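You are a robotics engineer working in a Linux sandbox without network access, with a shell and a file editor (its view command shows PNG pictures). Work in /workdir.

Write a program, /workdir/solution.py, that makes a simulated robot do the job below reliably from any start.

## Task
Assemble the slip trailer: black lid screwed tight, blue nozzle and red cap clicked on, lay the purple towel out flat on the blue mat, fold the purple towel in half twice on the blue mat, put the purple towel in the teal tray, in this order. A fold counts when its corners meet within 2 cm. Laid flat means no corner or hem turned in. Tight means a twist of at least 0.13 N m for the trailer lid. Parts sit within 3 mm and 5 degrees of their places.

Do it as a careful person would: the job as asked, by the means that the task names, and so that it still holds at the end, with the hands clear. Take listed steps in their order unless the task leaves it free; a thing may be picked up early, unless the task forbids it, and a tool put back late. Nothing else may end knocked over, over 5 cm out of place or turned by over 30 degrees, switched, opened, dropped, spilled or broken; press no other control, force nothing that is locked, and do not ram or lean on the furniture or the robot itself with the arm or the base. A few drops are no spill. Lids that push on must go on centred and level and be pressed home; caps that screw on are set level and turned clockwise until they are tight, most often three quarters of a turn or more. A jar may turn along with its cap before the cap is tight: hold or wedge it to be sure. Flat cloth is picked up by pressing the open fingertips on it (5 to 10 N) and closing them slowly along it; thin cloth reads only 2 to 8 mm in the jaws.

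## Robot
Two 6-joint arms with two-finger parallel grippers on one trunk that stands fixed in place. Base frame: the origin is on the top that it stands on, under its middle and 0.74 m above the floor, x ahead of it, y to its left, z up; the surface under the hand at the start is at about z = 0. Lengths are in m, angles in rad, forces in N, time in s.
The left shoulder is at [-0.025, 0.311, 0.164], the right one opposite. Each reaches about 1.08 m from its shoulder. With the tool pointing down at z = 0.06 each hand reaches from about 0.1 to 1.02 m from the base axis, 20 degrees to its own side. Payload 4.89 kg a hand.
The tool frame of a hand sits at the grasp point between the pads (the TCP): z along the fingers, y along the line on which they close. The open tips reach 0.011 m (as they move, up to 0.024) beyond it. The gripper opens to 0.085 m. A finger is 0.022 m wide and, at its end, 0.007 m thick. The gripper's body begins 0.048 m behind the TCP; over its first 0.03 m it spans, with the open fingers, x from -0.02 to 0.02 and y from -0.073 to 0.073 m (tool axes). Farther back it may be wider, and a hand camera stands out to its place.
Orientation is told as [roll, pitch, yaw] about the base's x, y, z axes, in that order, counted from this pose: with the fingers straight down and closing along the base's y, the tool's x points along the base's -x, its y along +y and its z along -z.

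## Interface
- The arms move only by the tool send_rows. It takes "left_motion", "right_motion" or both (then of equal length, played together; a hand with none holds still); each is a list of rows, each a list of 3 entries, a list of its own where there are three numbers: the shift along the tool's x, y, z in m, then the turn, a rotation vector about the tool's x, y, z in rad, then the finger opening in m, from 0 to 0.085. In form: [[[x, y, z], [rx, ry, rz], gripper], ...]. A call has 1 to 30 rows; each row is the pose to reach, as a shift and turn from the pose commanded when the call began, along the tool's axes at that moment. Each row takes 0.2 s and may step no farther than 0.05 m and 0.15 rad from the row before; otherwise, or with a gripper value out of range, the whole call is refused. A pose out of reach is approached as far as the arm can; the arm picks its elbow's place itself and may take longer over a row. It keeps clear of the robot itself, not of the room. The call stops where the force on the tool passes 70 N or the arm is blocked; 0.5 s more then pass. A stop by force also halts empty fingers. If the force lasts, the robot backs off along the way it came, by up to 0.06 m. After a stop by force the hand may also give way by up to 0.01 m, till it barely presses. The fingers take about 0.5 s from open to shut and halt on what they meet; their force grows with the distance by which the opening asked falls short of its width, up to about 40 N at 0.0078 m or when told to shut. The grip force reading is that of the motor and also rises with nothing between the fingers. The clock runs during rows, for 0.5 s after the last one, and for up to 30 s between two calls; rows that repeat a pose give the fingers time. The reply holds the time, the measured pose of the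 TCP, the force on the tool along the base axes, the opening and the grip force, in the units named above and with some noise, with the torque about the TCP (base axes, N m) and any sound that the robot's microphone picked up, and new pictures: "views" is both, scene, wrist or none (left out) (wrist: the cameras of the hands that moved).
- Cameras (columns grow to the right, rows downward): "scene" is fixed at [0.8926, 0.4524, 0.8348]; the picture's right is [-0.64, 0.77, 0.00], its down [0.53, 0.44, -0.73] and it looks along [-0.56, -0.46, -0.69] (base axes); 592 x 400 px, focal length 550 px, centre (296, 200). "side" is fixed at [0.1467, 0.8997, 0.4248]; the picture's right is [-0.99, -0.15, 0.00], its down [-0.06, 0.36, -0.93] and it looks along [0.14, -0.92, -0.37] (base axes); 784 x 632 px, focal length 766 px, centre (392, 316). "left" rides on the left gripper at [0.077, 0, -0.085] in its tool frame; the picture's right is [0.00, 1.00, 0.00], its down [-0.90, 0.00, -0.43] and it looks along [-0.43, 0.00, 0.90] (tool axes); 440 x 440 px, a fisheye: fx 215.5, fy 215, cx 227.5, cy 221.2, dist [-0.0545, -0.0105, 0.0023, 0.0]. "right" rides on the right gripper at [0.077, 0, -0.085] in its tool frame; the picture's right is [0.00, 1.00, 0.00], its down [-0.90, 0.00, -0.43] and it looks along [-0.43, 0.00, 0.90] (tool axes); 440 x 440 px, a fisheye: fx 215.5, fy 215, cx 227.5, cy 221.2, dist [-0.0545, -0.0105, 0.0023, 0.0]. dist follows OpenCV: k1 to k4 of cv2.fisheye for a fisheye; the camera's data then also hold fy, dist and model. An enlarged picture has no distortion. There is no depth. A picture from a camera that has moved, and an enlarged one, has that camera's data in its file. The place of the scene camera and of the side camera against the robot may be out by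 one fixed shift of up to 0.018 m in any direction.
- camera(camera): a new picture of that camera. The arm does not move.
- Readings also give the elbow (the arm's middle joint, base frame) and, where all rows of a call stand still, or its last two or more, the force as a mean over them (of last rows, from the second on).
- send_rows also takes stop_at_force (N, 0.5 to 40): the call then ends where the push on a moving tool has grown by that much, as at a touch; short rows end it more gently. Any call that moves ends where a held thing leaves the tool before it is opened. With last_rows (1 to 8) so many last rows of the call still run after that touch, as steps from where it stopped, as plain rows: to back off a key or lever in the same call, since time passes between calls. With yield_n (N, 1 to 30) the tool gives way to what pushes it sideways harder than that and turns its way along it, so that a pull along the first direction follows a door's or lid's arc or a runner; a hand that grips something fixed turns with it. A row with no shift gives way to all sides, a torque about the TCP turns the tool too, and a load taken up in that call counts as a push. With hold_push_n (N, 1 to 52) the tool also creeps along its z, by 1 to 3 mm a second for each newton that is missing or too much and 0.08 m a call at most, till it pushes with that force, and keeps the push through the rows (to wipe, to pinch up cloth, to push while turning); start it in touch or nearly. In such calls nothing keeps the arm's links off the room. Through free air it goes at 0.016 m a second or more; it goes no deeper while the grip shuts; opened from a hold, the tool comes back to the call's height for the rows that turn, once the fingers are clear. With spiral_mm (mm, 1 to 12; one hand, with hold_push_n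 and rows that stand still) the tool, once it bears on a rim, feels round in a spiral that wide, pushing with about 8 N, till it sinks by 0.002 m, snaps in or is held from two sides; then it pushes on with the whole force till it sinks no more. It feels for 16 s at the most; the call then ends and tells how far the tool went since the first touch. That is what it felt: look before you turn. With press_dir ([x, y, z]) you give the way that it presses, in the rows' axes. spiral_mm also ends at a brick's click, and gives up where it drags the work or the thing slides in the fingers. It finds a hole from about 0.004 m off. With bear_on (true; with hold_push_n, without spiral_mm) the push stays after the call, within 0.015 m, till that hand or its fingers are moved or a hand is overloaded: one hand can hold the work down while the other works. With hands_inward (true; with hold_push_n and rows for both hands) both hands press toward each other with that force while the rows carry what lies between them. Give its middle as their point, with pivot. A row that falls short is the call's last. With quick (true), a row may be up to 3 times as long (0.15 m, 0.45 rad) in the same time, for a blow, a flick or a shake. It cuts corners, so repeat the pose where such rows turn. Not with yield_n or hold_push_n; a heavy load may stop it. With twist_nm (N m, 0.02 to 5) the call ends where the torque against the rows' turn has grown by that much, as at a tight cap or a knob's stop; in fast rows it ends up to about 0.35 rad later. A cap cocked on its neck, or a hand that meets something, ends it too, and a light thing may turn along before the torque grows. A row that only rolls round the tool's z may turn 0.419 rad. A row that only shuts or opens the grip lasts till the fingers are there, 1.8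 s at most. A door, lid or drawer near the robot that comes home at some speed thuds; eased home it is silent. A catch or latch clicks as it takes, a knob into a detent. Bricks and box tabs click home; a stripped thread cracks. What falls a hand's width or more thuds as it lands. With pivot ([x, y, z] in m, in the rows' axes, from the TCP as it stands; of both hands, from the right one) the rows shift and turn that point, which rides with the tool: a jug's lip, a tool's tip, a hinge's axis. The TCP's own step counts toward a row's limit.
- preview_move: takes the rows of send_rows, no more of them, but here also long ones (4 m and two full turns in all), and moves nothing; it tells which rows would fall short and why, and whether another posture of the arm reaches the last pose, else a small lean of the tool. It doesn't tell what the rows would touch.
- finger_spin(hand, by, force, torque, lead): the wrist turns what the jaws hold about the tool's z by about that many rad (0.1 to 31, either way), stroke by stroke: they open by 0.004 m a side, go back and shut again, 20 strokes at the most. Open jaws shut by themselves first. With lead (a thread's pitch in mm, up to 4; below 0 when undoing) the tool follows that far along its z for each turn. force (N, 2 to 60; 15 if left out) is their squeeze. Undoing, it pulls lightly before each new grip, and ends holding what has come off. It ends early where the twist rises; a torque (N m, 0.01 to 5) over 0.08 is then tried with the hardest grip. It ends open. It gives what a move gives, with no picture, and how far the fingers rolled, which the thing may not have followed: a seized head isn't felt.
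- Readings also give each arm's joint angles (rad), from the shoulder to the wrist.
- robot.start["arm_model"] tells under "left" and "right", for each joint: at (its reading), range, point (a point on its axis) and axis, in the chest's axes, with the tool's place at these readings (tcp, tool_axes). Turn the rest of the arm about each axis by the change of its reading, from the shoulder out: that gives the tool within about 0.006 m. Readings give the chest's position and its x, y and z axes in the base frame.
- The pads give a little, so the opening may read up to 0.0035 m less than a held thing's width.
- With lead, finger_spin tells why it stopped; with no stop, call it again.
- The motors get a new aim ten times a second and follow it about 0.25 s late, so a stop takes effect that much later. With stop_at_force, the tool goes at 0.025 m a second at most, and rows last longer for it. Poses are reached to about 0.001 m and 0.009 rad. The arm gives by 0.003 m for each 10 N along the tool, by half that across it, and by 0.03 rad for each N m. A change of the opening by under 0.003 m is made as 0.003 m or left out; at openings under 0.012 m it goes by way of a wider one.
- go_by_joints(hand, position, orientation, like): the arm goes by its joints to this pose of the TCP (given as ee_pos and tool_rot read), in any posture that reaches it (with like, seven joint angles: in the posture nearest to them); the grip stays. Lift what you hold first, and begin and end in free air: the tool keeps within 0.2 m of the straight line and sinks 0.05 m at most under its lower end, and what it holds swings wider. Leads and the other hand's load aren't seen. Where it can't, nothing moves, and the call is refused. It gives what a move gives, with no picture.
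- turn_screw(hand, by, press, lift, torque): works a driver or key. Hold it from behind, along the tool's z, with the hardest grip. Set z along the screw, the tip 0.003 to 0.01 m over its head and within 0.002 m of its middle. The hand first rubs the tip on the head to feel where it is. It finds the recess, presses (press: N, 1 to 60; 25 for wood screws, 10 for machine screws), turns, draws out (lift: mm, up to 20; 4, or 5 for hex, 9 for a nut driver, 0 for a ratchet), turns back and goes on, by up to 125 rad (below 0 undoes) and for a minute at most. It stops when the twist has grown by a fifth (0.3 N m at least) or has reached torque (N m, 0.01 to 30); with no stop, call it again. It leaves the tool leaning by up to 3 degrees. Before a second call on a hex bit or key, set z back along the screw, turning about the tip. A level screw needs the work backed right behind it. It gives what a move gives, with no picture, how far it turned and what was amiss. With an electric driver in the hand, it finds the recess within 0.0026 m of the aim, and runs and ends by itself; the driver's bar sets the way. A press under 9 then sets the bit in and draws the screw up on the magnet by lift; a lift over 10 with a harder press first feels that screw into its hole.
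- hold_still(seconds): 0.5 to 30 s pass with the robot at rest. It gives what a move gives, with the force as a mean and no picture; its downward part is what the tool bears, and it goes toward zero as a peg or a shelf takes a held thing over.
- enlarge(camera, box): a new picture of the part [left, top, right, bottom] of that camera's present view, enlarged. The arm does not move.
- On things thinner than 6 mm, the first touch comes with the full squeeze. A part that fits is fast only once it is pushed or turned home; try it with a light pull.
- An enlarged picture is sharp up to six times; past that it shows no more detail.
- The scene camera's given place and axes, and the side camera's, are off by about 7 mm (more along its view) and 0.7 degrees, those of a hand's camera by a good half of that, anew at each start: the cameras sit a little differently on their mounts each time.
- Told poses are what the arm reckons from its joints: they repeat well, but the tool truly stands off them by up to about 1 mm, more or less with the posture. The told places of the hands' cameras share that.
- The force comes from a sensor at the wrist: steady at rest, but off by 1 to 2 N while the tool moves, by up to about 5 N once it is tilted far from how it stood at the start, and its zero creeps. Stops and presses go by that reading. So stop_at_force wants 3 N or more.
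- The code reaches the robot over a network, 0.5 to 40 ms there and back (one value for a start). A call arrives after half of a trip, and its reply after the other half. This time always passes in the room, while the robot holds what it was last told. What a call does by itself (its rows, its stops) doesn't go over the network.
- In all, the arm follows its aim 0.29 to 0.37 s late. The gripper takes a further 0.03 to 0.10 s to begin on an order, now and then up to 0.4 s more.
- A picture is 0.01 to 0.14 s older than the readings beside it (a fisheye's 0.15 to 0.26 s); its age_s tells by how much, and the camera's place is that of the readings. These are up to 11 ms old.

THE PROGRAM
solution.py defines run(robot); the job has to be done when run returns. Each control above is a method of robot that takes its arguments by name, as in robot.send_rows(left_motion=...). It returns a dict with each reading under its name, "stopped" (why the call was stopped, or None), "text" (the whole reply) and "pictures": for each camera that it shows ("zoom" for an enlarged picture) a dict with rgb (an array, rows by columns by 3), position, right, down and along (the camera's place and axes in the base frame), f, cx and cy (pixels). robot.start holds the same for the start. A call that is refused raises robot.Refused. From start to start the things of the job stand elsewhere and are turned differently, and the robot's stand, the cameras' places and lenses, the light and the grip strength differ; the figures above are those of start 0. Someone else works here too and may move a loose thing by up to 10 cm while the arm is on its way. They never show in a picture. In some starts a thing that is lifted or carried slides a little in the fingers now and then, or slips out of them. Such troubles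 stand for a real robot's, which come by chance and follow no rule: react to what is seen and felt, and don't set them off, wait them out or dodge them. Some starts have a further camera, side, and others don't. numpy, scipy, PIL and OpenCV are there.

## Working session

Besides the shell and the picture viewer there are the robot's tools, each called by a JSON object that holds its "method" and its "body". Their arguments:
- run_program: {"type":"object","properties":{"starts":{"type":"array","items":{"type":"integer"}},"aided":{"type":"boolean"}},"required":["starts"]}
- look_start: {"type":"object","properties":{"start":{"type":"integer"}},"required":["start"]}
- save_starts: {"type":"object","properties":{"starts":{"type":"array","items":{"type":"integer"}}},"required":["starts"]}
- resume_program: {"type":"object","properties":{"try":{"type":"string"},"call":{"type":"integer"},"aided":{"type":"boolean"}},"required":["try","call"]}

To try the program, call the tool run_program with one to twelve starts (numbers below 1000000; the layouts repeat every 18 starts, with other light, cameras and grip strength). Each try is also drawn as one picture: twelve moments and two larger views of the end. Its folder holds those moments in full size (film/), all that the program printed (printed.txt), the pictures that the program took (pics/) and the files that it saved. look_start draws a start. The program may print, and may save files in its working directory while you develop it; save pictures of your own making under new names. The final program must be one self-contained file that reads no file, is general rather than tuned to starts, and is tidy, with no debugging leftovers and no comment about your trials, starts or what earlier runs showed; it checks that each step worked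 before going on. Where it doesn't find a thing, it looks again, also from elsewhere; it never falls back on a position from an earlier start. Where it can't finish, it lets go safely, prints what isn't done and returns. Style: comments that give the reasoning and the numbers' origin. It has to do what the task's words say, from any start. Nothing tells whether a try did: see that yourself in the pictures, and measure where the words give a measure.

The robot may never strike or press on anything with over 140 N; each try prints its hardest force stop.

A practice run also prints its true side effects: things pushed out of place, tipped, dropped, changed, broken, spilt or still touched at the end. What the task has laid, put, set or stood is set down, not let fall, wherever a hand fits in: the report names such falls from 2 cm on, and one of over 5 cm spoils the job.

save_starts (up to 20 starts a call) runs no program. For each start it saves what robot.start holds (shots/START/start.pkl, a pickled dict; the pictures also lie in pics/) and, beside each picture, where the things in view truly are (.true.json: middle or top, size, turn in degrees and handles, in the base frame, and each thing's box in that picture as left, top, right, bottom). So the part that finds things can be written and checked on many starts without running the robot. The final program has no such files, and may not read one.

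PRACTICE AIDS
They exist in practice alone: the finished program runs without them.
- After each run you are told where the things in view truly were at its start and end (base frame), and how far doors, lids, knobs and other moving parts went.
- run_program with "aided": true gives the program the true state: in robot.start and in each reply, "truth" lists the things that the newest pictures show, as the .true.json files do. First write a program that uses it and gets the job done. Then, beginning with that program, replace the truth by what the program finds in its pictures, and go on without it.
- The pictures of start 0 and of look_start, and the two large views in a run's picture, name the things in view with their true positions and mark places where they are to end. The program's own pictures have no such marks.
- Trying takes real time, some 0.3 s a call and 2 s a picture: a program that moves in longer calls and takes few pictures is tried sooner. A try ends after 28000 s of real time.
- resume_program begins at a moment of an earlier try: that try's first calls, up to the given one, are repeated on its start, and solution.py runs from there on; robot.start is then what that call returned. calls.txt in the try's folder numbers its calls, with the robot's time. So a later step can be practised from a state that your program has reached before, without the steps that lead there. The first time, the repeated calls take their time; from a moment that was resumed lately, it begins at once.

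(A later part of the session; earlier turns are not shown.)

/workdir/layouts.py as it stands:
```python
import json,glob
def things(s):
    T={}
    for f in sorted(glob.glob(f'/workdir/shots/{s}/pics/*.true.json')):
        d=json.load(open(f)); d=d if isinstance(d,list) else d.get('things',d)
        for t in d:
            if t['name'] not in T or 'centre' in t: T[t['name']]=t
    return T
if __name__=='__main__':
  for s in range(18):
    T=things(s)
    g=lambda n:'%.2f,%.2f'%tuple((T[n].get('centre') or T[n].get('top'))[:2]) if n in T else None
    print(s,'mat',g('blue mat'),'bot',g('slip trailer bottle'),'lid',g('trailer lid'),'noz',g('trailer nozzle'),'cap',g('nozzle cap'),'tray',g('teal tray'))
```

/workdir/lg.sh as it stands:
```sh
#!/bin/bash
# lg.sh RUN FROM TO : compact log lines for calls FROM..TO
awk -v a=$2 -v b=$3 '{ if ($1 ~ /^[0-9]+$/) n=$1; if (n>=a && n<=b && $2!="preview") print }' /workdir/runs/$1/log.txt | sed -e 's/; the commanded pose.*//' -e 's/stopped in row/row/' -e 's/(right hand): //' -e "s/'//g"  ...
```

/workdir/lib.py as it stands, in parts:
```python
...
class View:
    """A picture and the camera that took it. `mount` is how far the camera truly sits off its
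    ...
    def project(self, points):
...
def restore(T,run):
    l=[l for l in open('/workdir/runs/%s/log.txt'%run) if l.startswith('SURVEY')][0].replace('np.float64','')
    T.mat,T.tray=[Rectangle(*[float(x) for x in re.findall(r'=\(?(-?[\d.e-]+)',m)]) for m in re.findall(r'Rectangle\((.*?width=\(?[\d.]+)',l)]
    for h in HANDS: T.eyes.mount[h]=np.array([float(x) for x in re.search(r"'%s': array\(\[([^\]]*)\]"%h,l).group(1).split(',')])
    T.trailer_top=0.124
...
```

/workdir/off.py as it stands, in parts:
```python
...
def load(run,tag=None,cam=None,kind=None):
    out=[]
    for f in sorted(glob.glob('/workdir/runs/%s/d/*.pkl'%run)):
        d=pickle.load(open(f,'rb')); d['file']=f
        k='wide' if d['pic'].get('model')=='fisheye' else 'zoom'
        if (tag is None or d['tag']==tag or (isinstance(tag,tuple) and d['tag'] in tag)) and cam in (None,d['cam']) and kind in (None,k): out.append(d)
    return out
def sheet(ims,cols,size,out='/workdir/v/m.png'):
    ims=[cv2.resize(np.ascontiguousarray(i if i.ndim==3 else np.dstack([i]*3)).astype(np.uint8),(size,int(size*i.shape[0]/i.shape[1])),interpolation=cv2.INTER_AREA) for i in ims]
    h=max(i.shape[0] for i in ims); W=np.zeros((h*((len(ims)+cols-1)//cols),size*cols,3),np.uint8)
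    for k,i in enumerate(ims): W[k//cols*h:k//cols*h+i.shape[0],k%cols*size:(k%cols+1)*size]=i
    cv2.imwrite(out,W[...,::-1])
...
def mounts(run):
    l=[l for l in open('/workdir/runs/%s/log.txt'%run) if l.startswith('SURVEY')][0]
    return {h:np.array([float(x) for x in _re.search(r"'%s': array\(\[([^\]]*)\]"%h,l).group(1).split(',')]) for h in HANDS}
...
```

{"method": "run_program", "body": {"starts": [0,1,2,3,4,7,9,10,12,13], "aided": true}}

```text
start 0: the program ran to its end; ended at 304 s after 146 calls; force stops 0; side effects: none; picture: runs/048_start0/film.png
truly, at the start (base frame, m): slip trailer bottle middle [0.543, -0.162, 0.042], turned 14.0 degrees; trailer lid middle [0.409, -0.198, 0.013], turned -108.0 degrees; trailer nozzle middle [0.233, -0.135, 0.007], turned -75.0 degrees; nozzle cap middle [0.278, -0.233, 0.008], turned 59.0 degrees; purple towel middle [0.3, 0.172, 0.021], its own corners [[0.219, 0.154, 0.003], [0.323, 0.248, 0.004], [0.432, 0.155, 0.003], [0.239, 0.075, 0.003]], 29% lying open; blue mat top [0.42, 0.125, 0.0], turned -90.0 degrees; teal tray top [0.489, -0.382, 0.004], turned -85.0 degrees; teal tray middle [0.489, -0.382, 0.02], turned 5.0 degrees
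truly, at the end (base frame, m): slip trailer bottle middle [0.543, -0.162, 0.042], turned 14.0 degrees; trailer lid middle [0.409, -0.198, 0.013], turned -108.0 degrees; trailer nozzle middle [0.233, -0.135, 0.007], turned -75.0 degrees; nozzle cap middle [0.278, -0.233, 0.008], turned 59.0 degrees; purple towel middle [0.461, -0.384, 0.016], its own corners [[0.565, -0.416, 0.028], [0.564, -0.44, 0.017], [0.563, -0.436, 0.011], [0.558, -0.432, 0.007]], 27% lying open; blue mat top [0.42, 0.125, 0.0], turned -90.0 degrees; teal tray top [0.489, -0.382, 0.004], turned -85.0 degrees; teal tray middle [0.489, -0.382, 0.02], turned 5.0 degrees; clay pat middle [0.86, -0.35, 0.134], turned -81.0 degrees; clay pat middle [0.86, -0.275, 0.134], turned -79.0 degrees; round sponge middle [0.87, -0.46, 0.134]; clay pat middle [0.86, -0.2, 0.134], turned -79.0 degrees; folded orange t-shirt middle [0.351, 0.55, 0.031], turned -89.0 degrees; folded orange t-shirt middle [0.35, 0.542, 0.01], turned -91.0 degrees; clay scale tare button middle [0.995, -0.224, 0.139], slid to -0.0 (shut 0.0, open 0.002); orange t-shirt middle [0.655, 0.575, 0.036], its own corners (two of the hem, then the upper outer ends) [[0.585, 0.573, 0.006], [0.646, 0.574, 0.006], [0.685, 0.479, 0.005], [0.598, 0.656, 0.009]], the middle of its top edge [0.74, 0.577, 0.007], 19% lying open
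truly, parts that move: clay scale tare button slides from 0 (shut) to 2 (open) mm: -0 at the start, -0 to -0 on the way, -0 at the end
VARIANT {'g': 0.072, 'roll': 0.4}
FLAT 78 397 385 268 255 diag 483 457 0.96 0.019
F1 100 [4. 9. 6.] [ 7.  0. 16.]
F2 121 B[4,9,5] C[7,6,10] D[-18,6,24] xy 25.0 top 0.038
TRAY 144 B[4,5,4] C[9,5,10] D[-15,8,21] xy 24.0 top 0.035
303.6

start 1: the program ran to its end; ended at 294 s after 147 calls; force stops 0; side effects: none; picture: runs/048_start1/film.png
truly, at the start (base frame, m): slip trailer bottle middle [0.511, -0.189, 0.042], turned -31.0 degrees; trailer lid middle [0.213, -0.176, 0.013], turned -91.0 degrees; trailer nozzle middle [0.337, -0.222, 0.007], turned -31.0 degrees; nozzle cap middle [0.248, -0.225, 0.008], turned 94.0 degrees; purple towel middle [0.25, 0.172, 0.021], its own corners [[0.169, 0.154, 0.003], [0.273, 0.248, 0.004], [0.382, 0.155, 0.003], [0.189, 0.075, 0.003]], 29% lying open; blue mat top [0.37, 0.125, 0.0], turned -90.0 degrees; teal tray top [0.42, -0.414, 0.004], turned -75.0 degrees; teal tray middle [0.42, -0.414, 0.02], turned 15.0 degrees; round sponge middle [0.82, -0.46, 0.134]
truly, at the end (base frame, m): slip trailer bottle middle [0.511, -0.189, 0.042], turned -31.0 degrees; trailer lid middle [0.213, -0.176, 0.013], turned -91.0 degrees; trailer nozzle middle [0.337, -0.222, 0.007], turned -31.0 degrees; nozzle cap middle [0.248, -0.225, 0.008], turned 94.0 degrees; purple towel middle [0.381, -0.42, 0.019], its own corners [[0.487, -0.45, 0.028], [0.487, -0.468, 0.013], [0.486, -0.469, 0.007], [0.466, -0.439, 0.007]], 27% lying open; blue mat top [0.37, 0.125, 0.0], turned -90.0 degrees; teal tray top [0.42, -0.414, 0.004], turned -75.0 degrees; teal tray middle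 [0.42, -0.414, 0.02], turned 15.0 degrees; clay pat middle [0.81, -0.35, 0.134], turned -81.0 degrees; round sponge middle [0.82, -0.46, 0.134]; clay pat middle [0.81, -0.275, 0.134], turned -79.0 degrees; folded orange t-shirt middle [0.301, 0.55, 0.031], turned -89.0 degrees; clay pat middle [0.81, -0.2, 0.134], turned -79.0 degrees; folded orange t-shirt middle [0.3, 0.542, 0.01], turned -91.0 degrees; orange t-shirt middle [0.605, 0.575, 0.036], its own corners (two of the hem, then the upper outer ends) [[0.535, 0.573, 0.006], [0.596, 0.574, 0.006], [0.635, 0.479, 0.005], [0.548, 0.656, 0.009]], the middle of its top edge [0.69, 0.577, 0.007], 19% lying open; shirt basket middle [0.6, 0.57, 0.03], turned -90.0 degrees
truly, parts that move: clay scale tare button slides from 0 (shut) to 2 (open) mm: -0 at the start, -0 to -0 on the way, -0 at the end
VARIANT {'g': 0.072, 'roll': 0.55, 'drag': 0.04}
FLAT 78 396 385 269 273 diag 482 468 0.98 0.011
F1 100 [10.  4.  7.] [9. 9. 7.]
F2 121 B[9,4,6] C[8,0,17] D[-12,-5,28] xy 22.8 top 0.04
TRAY 145 B[34,12,0] C[33,13,6] D[16,17,21] xy 36.1 top 0.041
294.0

start 2: the program ran to its end; ended at 288 s after 146 calls; force stops 0; side effects: none; picture: runs/048_start2/film.png
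truly, at the start (base frame, m): slip trailer bottle middle [0.579, -0.176, 0.042], turned -90.0 degrees; trailer lid middle [0.358, -0.207, 0.013], turned -66.0 degrees; trailer nozzle middle [0.222, -0.265, 0.007], turned 170.0 degrees; nozzle cap middle [0.487, -0.168, 0.008], turned 136.0 degrees; purple towel middle [0.3, 0.172, 0.021], its own corners [[0.219, 0.154, 0.003], [0.323, 0.248, 0.004], [0.432, 0.155, 0.003], [0.239, 0.074, 0.003]], 29% lying open; blue mat top [0.42, 0.125, 0.0], turned -90.0 degrees; teal tray top [0.451, -0.405, 0.004], turned -76.0 degrees; teal tray middle [0.451, -0.405, 0.02], turned 14.0 degrees
truly, at the end (base frame, m): slip trailer bottle middle [0.579, -0.176, 0.042], turned -90.0 degrees; trailer lid middle [0.358, -0.207, 0.013], turned -66.0 degrees; trailer nozzle middle [0.222, -0.265, 0.007], turned 170.0 degrees; nozzle cap middle [0.487, -0.168, 0.008], turned 136.0 degrees; purple towel middle [0.432, -0.412, 0.017], its own corners [[0.534, -0.441, 0.04], [0.541, -0.453, 0.028], [0.541, -0.448, 0.018], [0.532, -0.435, 0.007]], 27% lying open; blue mat top [0.42, 0.125, 0.0], turned -90.0 degrees; teal tray top [0.451, -0.405, 0.004], turned -76.0 degrees; teal tray middle [0.451, -0.405, 0.02], turned 14.0 degrees; clay pat middle [0.86, -0.35, 0.134], turned -81.0 degrees; round sponge middle [0.87, -0.46, 0.134]; clay pat middle [0.86, -0.275, 0.134], turned -79.0 degrees; folded orange t-shirt middle [0.351, 0.55, 0.031], turned -89.0 degrees; folded orange t-shirt middle [0.35, 0.542, 0.01], turned -91.0 degrees; clay pat middle [0.86, -0.2, 0.134], turned -79.0 degrees; orange t-shirt middle [0.655, 0.575, 0.036], its own corners (two of the hem, then the upper outer ends) [[0.585, 0.573, 0.006], [0.647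, 0.574, 0.006], [0.685, 0.479, 0.005], [0.598, 0.655, 0.009]], the middle of its top edge [0.74, 0.577, 0.007], 19% lying open; shirt basket middle [0.65, 0.57, 0.03], turned -90.0 degrees
truly, parts that move: clay scale tare button slides from 0 (shut) to 2 (open) mm: -0 at the start, -0 to -0 on the way, -0 at the end
VARIANT {'g': 0.06, 'roll': 0.4}
FLAT 78 396 381 271 256 diag 482 457 0.95 0.015
F1 99 [15.  2.  5.] [12.  3.  5.]
F2 121 B[14,3,6] C[15,2,15] D[0,-2,25] xy 15.5 top 0.036
TRAY 144 B[15,6,11] C[20,4,21] D[6,1,33] xy 20.1 top 0.041
287.8

start 3: the program ran to its end; ended at 297 s after 148 calls; force stops 0; side effects: none; picture: runs/048_start3/film.png
truly, at the start (base frame, m): slip trailer bottle middle [0.501, -0.186, 0.042], turned -41.0 degrees; trailer lid middle [0.402, -0.205, 0.013], turned 78.0 degrees; trailer nozzle middle [0.348, -0.168, 0.007], turned 51.0 degrees; nozzle cap middle [0.301, -0.201, 0.008], turned -13.0 degrees; purple towel middle [0.3, 0.172, 0.021], its own corners [[0.219, 0.154, 0.003], [0.323, 0.248, 0.004], [0.432, 0.155, 0.003], [0.239, 0.074, 0.003]], 29% lying open; blue mat top [0.42, 0.125, 0.0], turned -90.0 degrees; teal tray top [0.417, -0.397, 0.004], turned -77.0 degrees; teal tray middle [0.417, -0.397, 0.02], turned 13.0 degrees; clay pat middle [0.86, -0.2, 0.134], turned -79.0 degrees; clay pat middle [0.86, -0.275, 0.134], turned -79.0 degrees
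truly, at the end (base frame, m): slip trailer bottle middle [0.501, -0.186, 0.042], turned -41.0 degrees; trailer lid middle [0.402, -0.205, 0.013], turned 78.0 degrees; trailer nozzle middle [0.348, -0.168, 0.007], turned 51.0 degrees; nozzle cap middle [0.301, -0.201, 0.008], turned -13.0 degrees; purple towel middle [0.388, -0.406, 0.017], its own corners [[0.491, -0.433, 0.039], [0.496, -0.451, 0.029], [0.492, -0.444, 0.018], [0.477, -0.444, 0.007]], 26% lying open; blue mat top [0.42, 0.125, 0.0], turned -90.0 degrees; teal tray top [0.417, -0.397, 0.004], turned -77.0 degrees; teal tray middle [0.417, -0.397, 0.02], turned 13.0 degrees; folded orange t-shirt middle [0.351, 0.55, 0.031], turned -89.0 degrees; clay pat middle [0.86, -0.35, 0.134], turned -81.0 degrees; clay pat middle [0.86, -0.275, 0.134], turned -79.0 degrees; round sponge middle [0.87, -0.46, 0.134]; folded orange t-shirt middle [0.35, 0.542, 0.01], turned -91.0 degrees; clay pat middle [0.86, -0.2, 0.134], turned -79.0 degrees; orange t-shirt middle [0.655, 0.575, 0.036], its own corners (two of the hem, then the upper outer ends) [[0.585, 0.573, 0.006], [0.647, 0.574, 0.006], [0.685, 0.479, 0.005], [0.598, 0.655, 0.009]], the middle of its top edge [0.74, 0.577, 0.007], 19% lying open; shirt basket middle [0.65, 0.57, 0.03], turned -90.0 degrees
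truly, parts that move: clay scale tare button slides from 0 (shut) to 2 (open) mm: -0 at the start, -0 to -0 on the way, -0 at the end
VARIANT {'g': 0.072, 'roll': 0.55}
FLAT 78 397 386 268 258 diag 484 460 0.96 0.016
F1 99 [ 5. 10.  6.] [3. 5. 5.]
F2 123 B[4,10,6] C[9,9,18] D[-9,6,22] xy 18.2 top 0.036
TRAY 146 B[3,15,11] C[11,17,22] D[-8,16,32] xy 20.2 top 0.04
297.1

start 4: the program ran to its end; ended at 298 s after 146 calls; force stops 0; side effects: none; picture: runs/048_start4/film.png
truly, at the start (base frame, m): slip trailer bottle middle [0.427, -0.225, 0.042], turned -122.0 degrees; trailer lid middle [0.155, -0.22, 0.013], turned -87.0 degrees; trailer nozzle middle [0.309, -0.23, 0.007], turned -28.0 degrees; nozzle cap middle [0.501, -0.227, 0.008], turned 64.0 degrees; purple towel middle [0.25, 0.122, 0.021], its own corners [[0.169, 0.104, 0.003], [0.273, 0.198, 0.004], [0.382, 0.105, 0.003], [0.189, 0.025, 0.003]], 29% lying open; blue mat top [0.37, 0.075, 0.0], turned -90.0 degrees; teal tray top [0.361, -0.447, 0.004], turned -101.0 degrees; teal tray middle [0.361, -0.447, 0.02], turned -11.0 degrees; clay pat middle [0.81, -0.25, 0.134], turned -79.0 degrees; clay pat middle [0.81, -0.325, 0.134], turned -79.0 degrees; clay pat middle [0.81, -0.4, 0.134], turned -81.0 degrees
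truly, at the end (base frame, m): slip trailer bottle middle [0.427, -0.225, 0.042], turned -122.0 degrees; trailer lid middle [0.155, -0.22, 0.013], turned -87.0 degrees; trailer nozzle middle [0.309, -0.23, 0.007], turned -28.0 degrees; nozzle cap middle [0.501, -0.227, 0.008], turned 64.0 degrees; purple towel middle [0.331, -0.443, 0.015], its own corners [[0.42, -0.505, 0.029], [0.413, -0.528, 0.018], [0.414, -0.529, 0.012], [0.408, -0.52, 0.007]], 28% lying open; blue mat top [0.37, 0.075, 0.0], turned -90.0 degrees; teal tray top [0.361, -0.447, 0.004], turned -101.0 degrees; teal tray middle [0.361, -0.447, 0.02], turned -11.0 degrees; clay pat middle [0.81, -0.4, 0.134], turned -81.0 degrees; folded orange t-shirt middle [0.301, 0.5, 0.031], turned -89.0 degrees; round sponge middle [0.82, -0.51, 0.134]; clay pat middle [0.81, -0.325, 0.134], turned -79.0 degrees; folded orange t-shirt middle [0.3, 0.492, 0.01], turned -91.0 degrees; clay pat middle [0.81, -0.25, 0.134], turned -79.0 degrees; orange t-shirt middle [0.605, 0.525, 0.036], its own corners (two of the hem, then the upper outer ends) [[0.535, 0.523, 0.006], [0.596, 0.524, 0.006], [0.635, 0.429, 0.005], [0.548, 0.606, 0.009]], the middle of its top edge [0.69, 0.527, 0.007], 19% lying open; shirt basket middle [0.6, 0.52, 0.03], turned -90.0 degrees
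truly, parts that move: clay scale tare button slides from 0 (shut) to 2 (open) mm: -0 at the start, -0 to -0 on the way, -0 at the end
VARIANT {'g': 0.072, 'roll': 0.4, 'drag': 0.04}
FLAT 78 397 381 270 270 diag 483 464 0.98 0.011
F1 100 [10.  9.  7.] [10.  5.  5.]
F2 121 B[9,9,7] C[8,6,15] D[-14,3,31] xy 23.8 top 0.036
TRAY 144 B[8,8,5] C[7,6,11] D[-17,9,22] xy 24.7 top 0.04
297.7

start 7: the program ran to its end; ended at 295 s after 145 calls; force stops 0; side effects: none; picture: runs/048_start7/film.png
truly, at the start (base frame, m): slip trailer bottle middle [0.562, -0.212, 0.042], turned -61.0 degrees; trailer lid middle [0.438, -0.245, 0.013], turned -55.0 degrees; trailer nozzle middle [0.335, -0.245, 0.007], turned -90.0 degrees; nozzle cap middle [0.179, -0.233, 0.008], turned -171.0 degrees; purple towel middle [0.3, 0.122, 0.021], its own corners [[0.219, 0.104, 0.003], [0.323, 0.198, 0.004], [0.432, 0.105, 0.003], [0.239, 0.024, 0.003]], 29% lying open; blue mat top [0.42, 0.075, 0.0], turned -90.0 degrees; teal tray top [0.364, -0.431, 0.004], turned -101.0 degrees; teal tray middle [0.364, -0.431, 0.02], turned -11.0 degrees
truly, at the end (base frame, m): slip trailer bottle middle [0.562, -0.212, 0.042], turned -61.0 degrees; trailer lid middle [0.438, -0.245, 0.013], turned -55.0 degrees; trailer nozzle middle [0.335, -0.245, 0.007], turned -90.0 degrees; nozzle cap middle [0.179, -0.233, 0.008], turned -171.0 degrees; purple towel middle [0.317, -0.416, 0.019], its own corners [[0.417, -0.495, 0.021], [0.41, -0.509, 0.009], [0.4, -0.493, 0.007], [0.391, -0.396, 0.007]], 30% lying open; blue mat top [0.42, 0.075, 0.0], turned -90.0 degrees; teal tray top [0.364, -0.431, 0.004], turned -101.0 degrees; teal tray middle [0.364, -0.431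, 0.02], turned -11.0 degrees; folded orange t-shirt middle [0.351, 0.5, 0.031], turned -89.0 degrees; folded orange t-shirt middle [0.35, 0.492, 0.01], turned -91.0 degrees; clay pat middle [0.86, -0.4, 0.134], turned -81.0 degrees; round sponge middle [0.87, -0.51, 0.134]; clay pat middle [0.86, -0.25, 0.134], turned -79.0 degrees; orange t-shirt middle [0.655, 0.525, 0.036], its own corners (two of the hem, then the upper outer ends) [[0.585, 0.523, 0.006], [0.647, 0.524, 0.006], [0.685, 0.429, 0.005], [0.598, 0.605, 0.009]], the middle of its top edge [0.74, 0.527, 0.007], 19% lying open; shirt basket middle [0.65, 0.52, 0.03], turned -90.0 degrees
truly, parts that move: clay scale tare button slides from 0 (shut) to 2 (open) mm: -0 at the start, -0 to -0 on the way, -0 at the end
VARIANT {'g': 0.06, 'roll': 0.55}
FLAT 78 396 381 268 265 diag 482 460 0.97 0.013
F1 99 [10.  3.  8.] [12.  1. 17.]
F2 120 B[10,3,5] C[25,3,7] D[14,1,24] xy 25.2 top 0.035
TRAY 143 B[93,28,0] C[107,41,2] D[92,45,14] xy 114.6 top 0.063
294.5

start 9: the program ran to its end; ended at 303 s after 147 calls; force stops 0; side effects: none; picture: runs/048_start9/film.png
truly, at the start (base frame, m): slip trailer bottle middle [0.577, -0.177, 0.042], turned -120.0 degrees; trailer lid middle [0.484, -0.202, 0.013], turned 88.0 degrees; trailer nozzle middle [0.269, -0.23, 0.007], turned -109.0 degrees; nozzle cap middle [0.358, -0.189, 0.008], turned 177.0 degrees; purple towel middle [0.3, 0.172, 0.021], its own corners [[0.219, 0.154, 0.003], [0.323, 0.248, 0.004], [0.432, 0.155, 0.003], [0.239, 0.074, 0.003]], 29% lying open; blue mat top [0.42, 0.125, 0.0], turned -90.0 degrees; teal tray top [0.41, -0.389, 0.004], turned -88.0 degrees; teal tray middle [0.41, -0.389, 0.02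], turned 2.0 degrees; clay pat middle [0.86, -0.2, 0.134], turned -79.0 degrees; round sponge middle [0.87, -0.46, 0.134]; clay pat middle [0.86, -0.275, 0.134], turned -79.0 degrees
truly, at the end (base frame, m): slip trailer bottle middle [0.577, -0.177, 0.042], turned -120.0 degrees; trailer lid middle [0.484, -0.202, 0.013], turned 88.0 degrees; trailer nozzle middle [0.269, -0.23, 0.007], turned -109.0 degrees; nozzle cap middle [0.358, -0.189, 0.008], turned 177.0 degrees; purple towel middle [0.367, -0.383, 0.02], its own corners [[0.48, -0.432, 0.021], [0.478, -0.456, 0.015], [0.468, -0.451, 0.007], [0.388, -0.402, 0.007]], 27% lying open; blue mat top [0.42, 0.125, 0.0], turned -90.0 degrees; teal tray top [0.41, -0.389, 0.004], turned -88.0 degrees; teal tray middle [0.41, -0.389, 0.02], turned 2.0 degrees; folded orange t-shirt middle [0.351, 0.55, 0.031], turned -89.0 degrees; clay pat middle [0.86, -0.35, 0.134], turned -81.0 degrees; round sponge middle [0.87, -0.46, 0.134]; folded orange t-shirt middle [0.35, 0.542, 0.01], turned -91.0 degrees; clay pat middle [0.86, -0.275, 0.134], turned -79.0 degrees; clay pat middle [0.86, -0.2, 0.134], turned -79.0 degrees; orange t-shirt middle [0.655, 0.575, 0.036], its own corners (two of the hem, then the upper outer ends) [[0.585, 0.573, 0.006], [0.647, 0.574, 0.006], [0.685, 0.479, 0.005], [0.598, 0.655, 0.009]], the middle of its top edge [0.74, 0.577, 0.007], 19% lying open; shirt basket middle [0.65, 0.57, 0.03], turned -90.0 degrees
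truly, parts that move: clay scale tare button slides from 0 (shut) to 2 (open) mm: -0 at the start, -0 to -0 on the way, -0 at the end
VARIANT {'g': 0.06, 'roll': 0.55, 'drag': 0.04}
FLAT 78 397 381 270 268 diag 484 462 0.97 0.013
F1 101 [8. 9. 7.] [8. 5. 3.]
F2 122 B[8,8,6] C[10,8,18] D[-10,1,29] xy 21.2 top 0.032
TRAY 145 B[52,78,0] C[57,88,8] D[33,91,14] xy 105.0 top 0.056
303.1

start 10: the program ran to its end; ended at 291 s after 147 calls; force stops 0; side effects: none; picture: runs/048_start10/film.png
truly, at the start (base frame, m): slip trailer bottle middle [0.557, -0.267, 0.042], turned -80.0 degrees; trailer lid middle [0.434, -0.293, 0.013], turned -106.0 degrees; trailer nozzle middle [0.37, -0.292, 0.007], turned -89.0 degrees; nozzle cap middle [0.268, -0.334, 0.008], turned -165.0 degrees; purple towel middle [0.25, 0.072, 0.021], its own corners [[0.169, 0.054, 0.003], [0.273, 0.148, 0.004], [0.382, 0.055, 0.003], [0.189, -0.025, 0.003]], 29% lying open; blue mat top [0.37, 0.025, 0.0], turned -90.0 degrees; teal tray top [0.316, -0.5, 0.004], turned -97.0 degrees; teal tray middle [0.316, -0.5, 0.02], turned -7.0 degrees; clay pat middle [0.81, -0.3, 0.134], turned -79.0 degrees
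truly, at the end (base frame, m): slip trailer bottle middle [0.557, -0.267, 0.042], turned -80.0 degrees; trailer lid middle [0.434, -0.293, 0.013], turned -106.0 degrees; trailer nozzle middle [0.37, -0.292, 0.007], turned -89.0 degrees; nozzle cap middle [0.268, -0.334, 0.008], turned -165.0 degrees; purple towel middle [0.29, -0.498, 0.019], its own corners [[0.384, -0.556, 0.036], [0.381, -0.57, 0.011], [0.354, -0.547, 0.012], [0.364, -0.556, 0.012]], 26% lying open; blue mat top [0.37, 0.025, 0.0], turned -90.0 degrees; teal tray top [0.316, -0.5, 0.004], turned -97.0 degrees; teal tray middle [0.316, -0.5, 0.02], turned -7.0 degrees; folded orange t-shirt middle [0.301, 0.45, 0.031], turned -89.0 degrees; folded orange t-shirt middle [0.3, 0.442, 0.01], turned -91.0 degrees; clay pat middle [0.81, -0.45, 0.134], turned -81.0 degrees; round sponge middle [0.82, -0.56, 0.134]; clay pat middle [0.81, -0.375, 0.134], turned -79.0 degrees; orange t-shirt middle [0.605, 0.475, 0.036], its own corners (two of the hem, then the upper outer ends) [[0.535, 0.473, 0.006], [0.596, 0.474, 0.006], [0.635, 0.379, 0.005], [0.548, 0.556, 0.009]], the middle of its top edge [0.69, 0.477, 0.007], 19% lying open; shirt basket middle [0.6, 0.47, 0.03], turned -90.0 degrees; clay pat middle [0.81, -0.3, 0.134], turned -79.0 degrees
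truly, parts that move: clay scale tare button slides from 0 (shut) to 2 (open) mm: -0 at the start, -0 to -0 on the way, -0 at the end
VARIANT {'g': 0.06, 'roll': 0.4, 'drag': 0.04}
FLAT 78 398 380 266 261 diag 479 460 0.95 0.025
F1 100 [ 2. 30.  2.] [3. 2. 6.]
F2 122 B[2,30,0] C[25,31,0] D[7,30,13] xy 39.8 top 0.036
TRAY 145 B[-8,-11,0] C[12,19,-1] D[-2,20,24] xy 35.5 top 0.047
290.9

start 12: the program ran to its end; ended at 286 s after 145 calls; force stops 1, the hardest at 70 N; side effects: none; picture: runs/048_start12/film.png
truly, at the start (base frame, m): slip trailer bottle middle [0.412, -0.202, 0.042], turned -40.0 degrees; trailer lid middle [0.564, -0.235, 0.013], turned -45.0 degrees; trailer nozzle middle [0.271, -0.261, 0.007], turned 71.0 degrees; nozzle cap middle [0.481, -0.23, 0.008], turned -109.0 degrees; purple towel middle [0.25, 0.122, 0.021], its own corners [[0.169, 0.104, 0.003], [0.273, 0.198, 0.004], [0.382, 0.105, 0.003], [0.189, 0.024, 0.003]], 29% lying open; blue mat top [0.37, 0.075, 0.0], turned -90.0 degrees; teal tray top [0.459, -0.417, 0.004], turned -92.0 degrees; teal tray middle [0.459, -0.417, 0.02], turned -2.0 degrees; round sponge middle [0.82, -0.51, 0.134]; clay pat middle [0.81, -0.25, 0.134], turned -79.0 degrees; clay pat middle [0.81, -0.4, 0.134], turned -81.0 degrees; clay pat middle [0.81, -0.325, 0.134], turned -79.0 degrees
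truly, at the end (base frame, m): slip trailer bottle middle [0.412, -0.202, 0.042], turned -40.0 degrees; trailer lid middle [0.564, -0.235, 0.013], turned -45.0 degrees; trailer nozzle middle [0.271, -0.261, 0.007], turned 71.0 degrees; nozzle cap middle [0.481, -0.23, 0.008], turned -109.0 degrees; purple towel middle [0.418, -0.406, 0.021], its own corners [[0.526, -0.46, 0.033], [0.524, -0.485, 0.01], [0.521, -0.474, 0.007], [0.449, -0.41, 0.007]], 27% lying open; blue mat top [0.37, 0.075, 0.0], turned -90.0 degrees; teal tray top [0.459, -0.417, 0.004], turned -92.0 degrees; clay pat middle [0.81, -0.4, 0.134], turned -81.0 degrees; clay pat middle [0.81, -0.325, 0.134], turned -79.0 degrees; teal tray middle [0.459, -0.417, 0.02], turned -2.0 degrees; round sponge middle [0.82, -0.51, 0.134]; clay pat middle [0.81, -0.25, 0.134], turned -79.0 degrees; folded orange t-shirt middle [0.301, 0.5, 0.031], turned -89.0 degrees; folded orange t-shirt middle [0.3, 0.492, 0.01], turned -91.0 degrees; clay scale tare button middle [0.945, -0.274, 0.139], slid to -0.0 (shut 0.0, open 0.002); orange t-shirt middle [0.605, 0.525, 0.036], its own corners (two of the hem, then the upper outer ends) [[0.535, 0.523, 0.006], [0.597, 0.524, 0.006], [0.635, 0.429, 0.005], [0.548, 0.605, 0.009]], the middle of its top edge [0.69, 0.527, 0.007], 19% lying open
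truly, parts that move: clay scale tare button slides from 0 (shut) to 2 (open) mm: -0 at the start, -0 to -0 on the way, -0 at the end
VARIANT {'g': 0.072, 'roll': 0.55}
FLAT 78 397 385 263 276 diag 481 469 0.98 0.022
F1 99 [-1. 25.  2.] [ 0.  4. 10.]
F2 120 B[-2,25,0] C[11,23,4] D[-11,20,22] xy 25.5 top 0.037
TRAY 143 B[62,74,0] C[73,77,3] D[48,78,26] xy 106.1 top 0.056
286.0

start 13: the program ran to its end; ended at 298 s after 146 calls; force stops 0; side effects: none; picture: runs/048_start13/film.png
truly, at the start (base frame, m): slip trailer bottle middle [0.547, -0.265, 0.042], turned -45.0 degrees; trailer lid middle [0.442, -0.273, 0.013], turned -2.0 degrees; trailer nozzle middle [0.277, -0.293, 0.007], turned -9.0 degrees; nozzle cap middle [0.166, -0.289, 0.008], turned -148.0 degrees; purple towel middle [0.25, 0.072, 0.021], its own corners [[0.169, 0.054, 0.003], [0.273, 0.148, 0.004], [0.382, 0.055, 0.003], [0.189, -0.025, 0.003]], 29% lying open; blue mat top [0.37, 0.025, 0.0], turned -90.0 degrees; teal tray top [0.312, -0.505, 0.004], turned -89.0 degrees; clay pat middle [0.81, -0.3, 0.134], turned -79.0 degrees; clay pat middle [0.81, -0.375, 0.134], turned -79.0 degrees; clay pat middle [0.81, -0.45, 0.134], turned -81.0 degrees; clay scale tare button middle [0.945, -0.324, 0.139], slid to -0.0 (shut 0.0, open 0.002); round sponge middle [0.82, -0.56, 0.134]; clay scale middle [1.0, -0.41, 0.129], turned 180.0 degrees
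truly, at the end (base frame, m): slip trailer bottle middle [0.547, -0.265, 0.042], turned -45.0 degrees; trailer lid middle [0.442, -0.273, 0.013], turned -2.0 degrees; trailer nozzle middle [0.277, -0.293, 0.007], turned -9.0 degrees; nozzle cap middle [0.166, -0.289, 0.008], turned -148.0 degrees; purple towel middle [0.276, -0.506, 0.019], its own corners [[0.371, -0.552, 0.03], [0.375, -0.57, 0.023], [0.364, -0.554, 0.009], [0.344, -0.558, 0.007]], 26% lying open; blue mat top [0.37, 0.025, 0.0], turned -90.0 degrees; teal tray top [0.312, -0.505, 0.004], turned -89.0 degrees; teal tray middle [0.312, -0.505, 0.02], turned 1.0 degrees; folded orange t-shirt middle [0.301, 0.45, 0.031], turned -89.0 degrees; folded orange t-shirt middle [0.3, 0.442, 0.01], turned -91.0 degrees; clay pat middle [0.81, -0.45, 0.134], turned -81.0 degrees; round sponge middle [0.82, -0.56, 0.134]; clay pat middle [0.81, -0.375, 0.134], turned -79.0 degrees; orange t-shirt middle [0.605, 0.475, 0.036], its own corners (two of the hem, then the upper outer ends) [[0.535, 0.473, 0.006], [0.596, 0.474, 0.006], [0.635, 0.379, 0.005], [0.548, 0.556, 0.009]], the middle of its top edge [0.69, 0.477, 0.007], 19% lying open; shirt basket middle [0.6, 0.47, 0.03], turned -90.0 degrees; clay pat middle [0.81, -0.3, 0.134], turned -79.0 degrees
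truly, parts that move: clay scale tare button slides from 0 (shut) to 2 (open) mm: -0 at the start, -0 to -0 on the way, -0 at the end
VARIANT {'g': 0.072, 'roll': 0.4}
FLAT 79 396 382 268 276 diag 484 465 0.97 0.012
F1 100 [-1. 12.  7.] [1. 1. 6.]
F2 121 B[-2,12,5] C[12,14,15] D[-6,10,23] xy 18.4 top 0.034
TRAY 144 B[-4,20,2] C[12,31,16] D[-6,27,23] xy 33.2 top 0.039
297.6
```

```bash
cd /workdir && python3 - <<'E'
from off import *
ims=[]
for s in (0,2,7,10,12):
    run='048_start%d'%s
    ims.append(load(run,'flat')[-1]['pic']['rgb'])
    ims+= [d['pic']['rgb'] for d in load(run,'f1')[1:3]]
    ims+= [d['pic']['rgb'] for d in load(run,'f2')[1:3]]
    ims+= [d['pic']['rgb'] for d in load(run,'tray',kind='zoom')[:1]]
sheet(ims,6,300)
E
grep -h -E "PINCH|FLIP|LIFTED" runs/048_start{0,1,2,3,4,7,9,10,12,13}/log.txt | sed -e 's/np.float64//g' | awk '{printf "%s | ", $0} /LIFTED/{print ""}' | sed -E 's/(\.[0-9]{4})[0-9]+/\1/g; s/PINCH//g; s/.left.: //g; s/.right.: //g; s/0\././g'; grep -n "70 N\|force on the tool" runs/048_start12/log.txt | head -3
```

```text
 {.0035} |  {.0043} |  {.0076} |  {.0041, .0041} |  {.0089, .0081} | FLIP [(.0477), (.0447)] [.9998 .0199 .    ] |  {.0135} | LIFTED .0132 | 
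 {.0041} |  {.0041} |  {.0088} |  {.0044, .0044} |  {.0095, .0124} | FLIP [(.0478), (.0545)] [.9995 .0302 .    ] |  {.0083} | LIFTED .0083 | 
 {.0031} |  {.004} |  {.004} |  {.004, .0043} |  {.0081, .0087} | FLIP [(.0460), (.0501)] [.9999 .0173 .    ] |  {.0127} | LIFTED .0121 | 
 {.004} |  {.0044} |  {.0044} |  {.0048, .0044} |  {.0085, .012} | FLIP [(.0469), (.0414)] [.9999 .0149 .    ] |  {.0133} | LIFTED .0123 | 
 {.0042} |  {.0046} |  {.0053} |  {.0046, .0046} |  {.0087, .0087} | FLIP [(.0475), (.0558)] [.999  .0446 .    ] |  {.0137} | LIFTED .0129 | 
 {.0036} |  {.0043} |  {.0043} |  {.0043, .0043} |  {.0079, .0096} | FLIP [(.0466), (.0451)] [ 1.     -.0024  .    ] |  {.0084} | LIFTED .0076 | 
 {.004} |  {.0079} |  {.0079} |  {.0043, .0048} |  {.0139, .01} | FLIP [(.0465), (.0483)] [.9993 .0381 .    ] |  {.0079} | LIFTED .0076 | 
 {.004} |  {.0037} |  {.004} |  {.0043, .0043} |  {.0087, .0127} | FLIP [(.0453), (.0377)] [.9983 .0589 .    ] |  {.0112} | LIFTED .0105 | 
 {.0102} |  {.0045} |  {.008} |  {.0045, .0045} |  {.0102, .009} | FLIP [(.0459), (.0423)] [.9999 .0141 .    ] |  {.0093} | LIFTED .0093 | 
 {.0039} |  {.0039} |  {.0087} |  {.0044, .0044} |  {.0092, .0099} | FLIP [(.0473), (.0436)] [.9999 .0164 .    ] |  {.0136} | LIFTED .0131 | 
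34:    >> ["stopped in row 9 (left hand): the force on the tool changed by as much as was asked; the commanded pose now lies on the row's line, as far along as the tool got"]
36:    >> ['stops so far: 1, the hardest at 70 N', 'stopped in row 6 (left hand): the force on the tool passed its limit at 70 N (the readings are from after the stop); the commanded pose is now the measured one']
39:    >> ['stops so far: 1, the hardest at 70 N']
```

View /workdir/v/m.png

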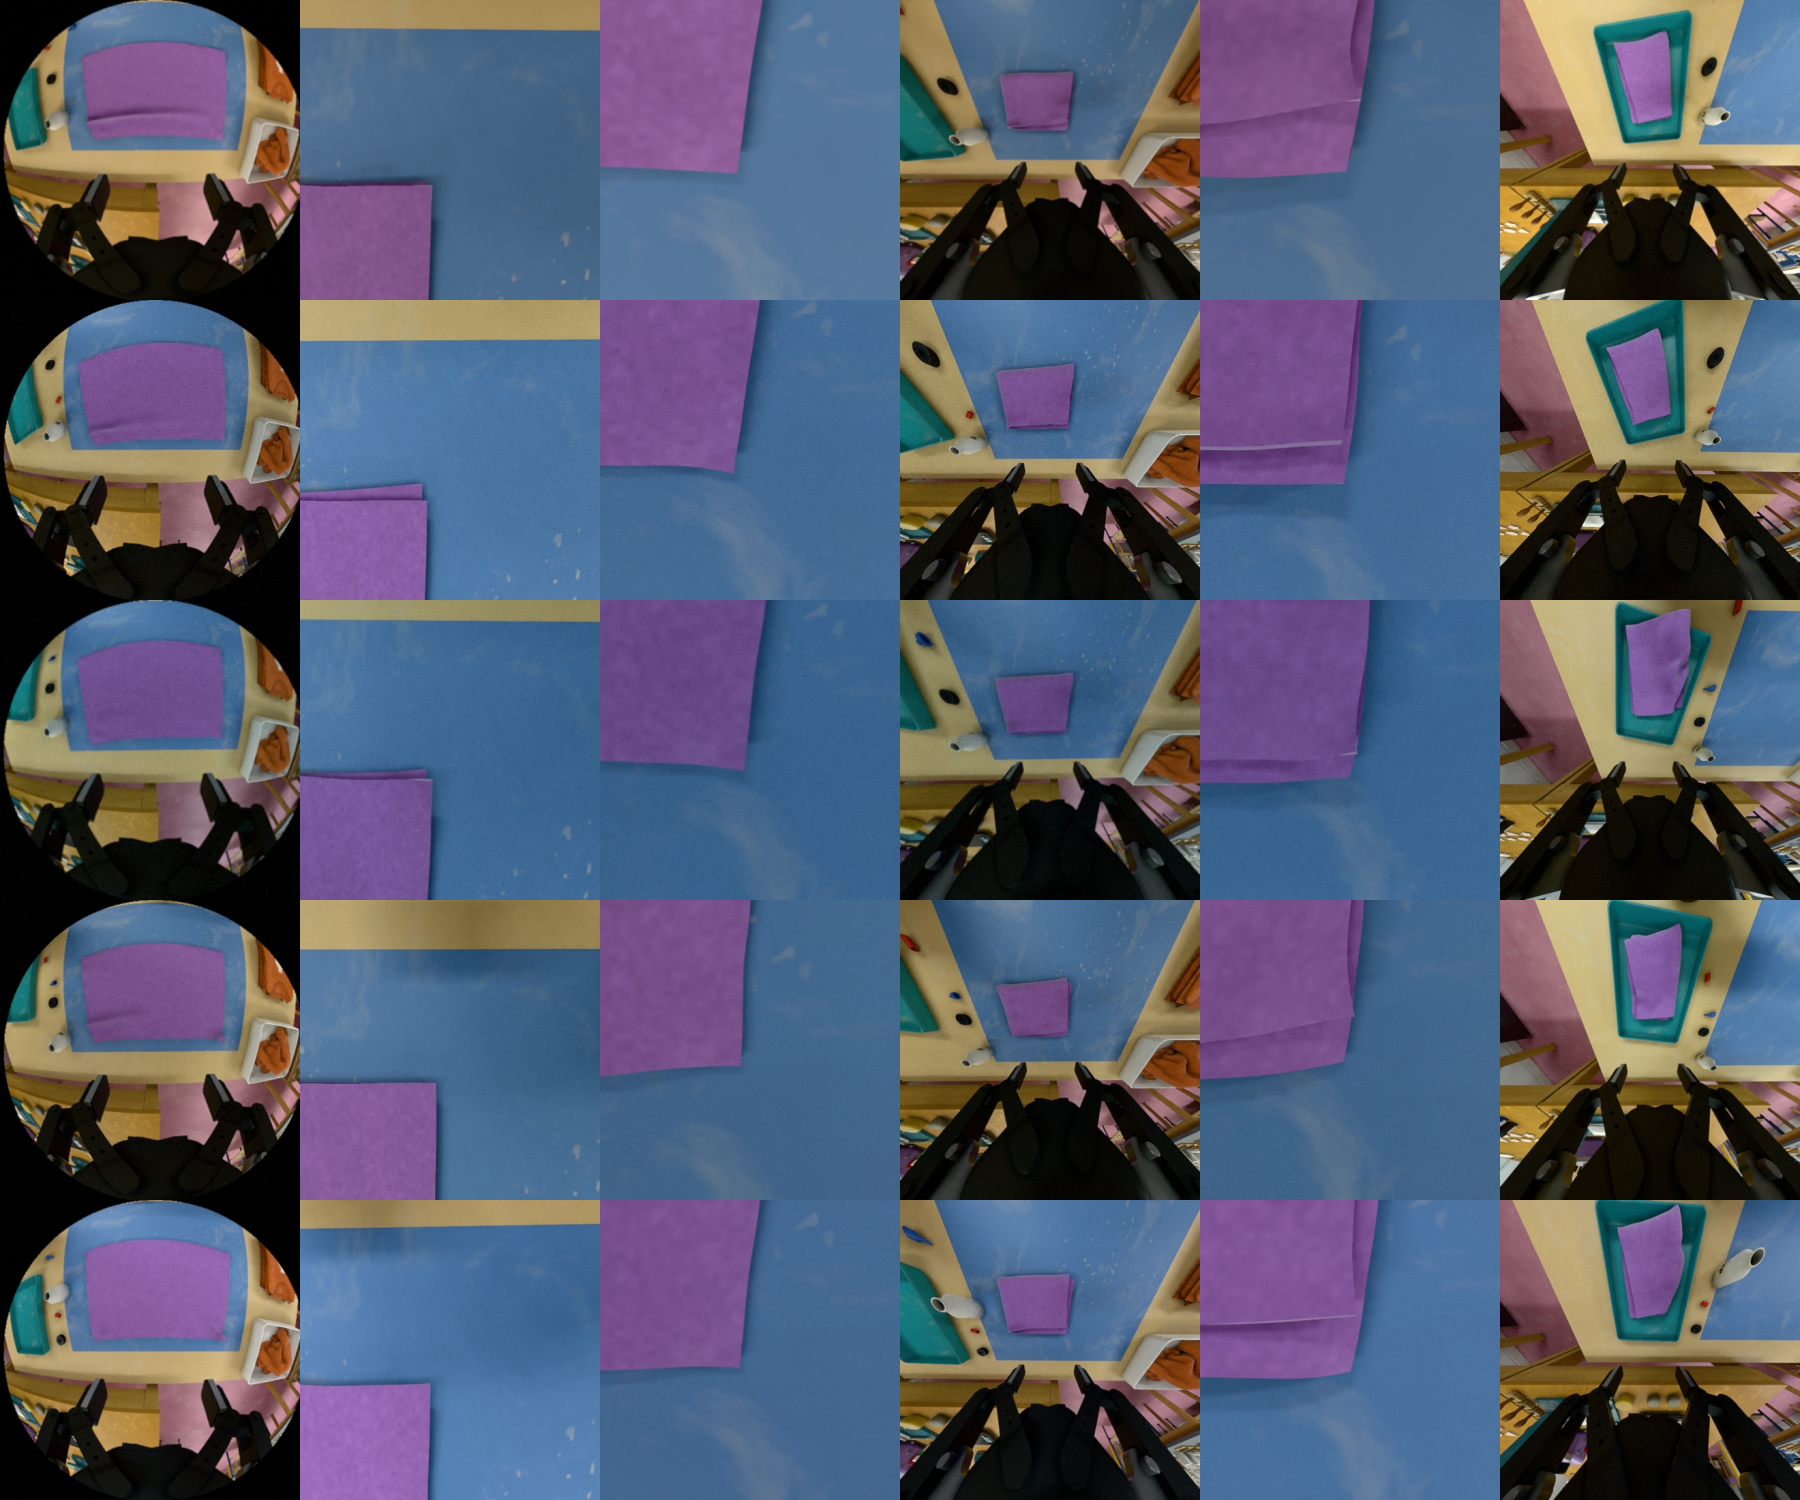

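```bash
cd /workdir && python3 - <<'E'
from off import *
ims=[]
for s in (0,1,2,3,4,7,9,10,12,13):
    run='048_start%d'%s
    d=load(run,'flat')[-1]; v=View(d['pic'],mounts(run)['left']); C=np.array(d['truth']['purple towel']['own_corners'])
    print(s,C.round(3).tolist())
    for k in (3,2):
        u=v.project(C[k]).astype(int); im=v.rgb[u[1]-45:u[1]+25,u[0]-35:u[0]+35]; ims.append(cv2.resize(im,(210,210),interpolation=cv2.INTER_CUBIC))
sheet(ims[0::2]+ims[1::2],10,180)
E
./lg.sh 048_start12 27 31; ls runs/048_start12 runs/048_start12/film
```

```text
0 [[0.367, -0.079, 0.004], [0.355, 0.318, 0.013], [0.623, 0.331, 0.005], [0.621, -0.054, 0.008]]
1 [[0.3, -0.067, 0.004], [0.305, 0.329, 0.003], [0.574, 0.33, 0.005], [0.573, -0.055, 0.006]]
2 [[0.389, -0.092, 0.006], [0.356, 0.303, 0.003], [0.626, 0.328, 0.007], [0.642, -0.053, 0.007]]
3 [[0.368, -0.083, 0.003], [0.355, 0.314, 0.003], [0.623, 0.328, 0.005], [0.625, -0.058, 0.006]]
4 [[0.322, -0.137, 0.003], [0.304, 0.26, 0.003], [0.573, 0.276, 0.009], [0.59, -0.105, 0.006]]
7 [[0.373, -0.136, 0.005], [0.354, 0.259, 0.013], [0.621, 0.277, 0.009], [0.636, -0.104, 0.008]]
9 [[0.375, -0.083, 0.003], [0.353, 0.313, 0.003], [0.622, 0.333, 0.006], [0.641, -0.048, 0.004]]
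10 [[0.316, -0.181, 0.003], [0.305, 0.217, 0.004], [0.57, 0.224, 0.025], [0.576, -0.155, 0.005]]
12 [[0.298, -0.117, 0.003], [0.308, 0.28, 0.007], [0.571, 0.279, 0.022], [0.574, -0.106, 0.004]]
13 [[0.299, -0.17, 0.003], [0.305, 0.226, 0.003], [0.573, 0.229, 0.006], [0.574, -0.153, 0.005]]
27 camera {camera: right} 
28 enlarge {camera: right,box: [156,70,297,212]} 
30 r t 5.6 [.4203,-.2806,.3007] [-.002,.007,.002] F [.3,.4,.0] T [-.05,.02,.02] gap .0851 .0 
runs/048_start12:
calls.txt
d
film
film.png
log.txt
pics
printed.txt
solution.py

runs/048_start12/film:
00_0s.png
01_22s.png
02_39s.png
03_58s.png
04_78s.png
05_100s.png
06_120s.png
07_143s.png
08_173s.png
09_206s.png
10_246s.png
11_286s.png
```

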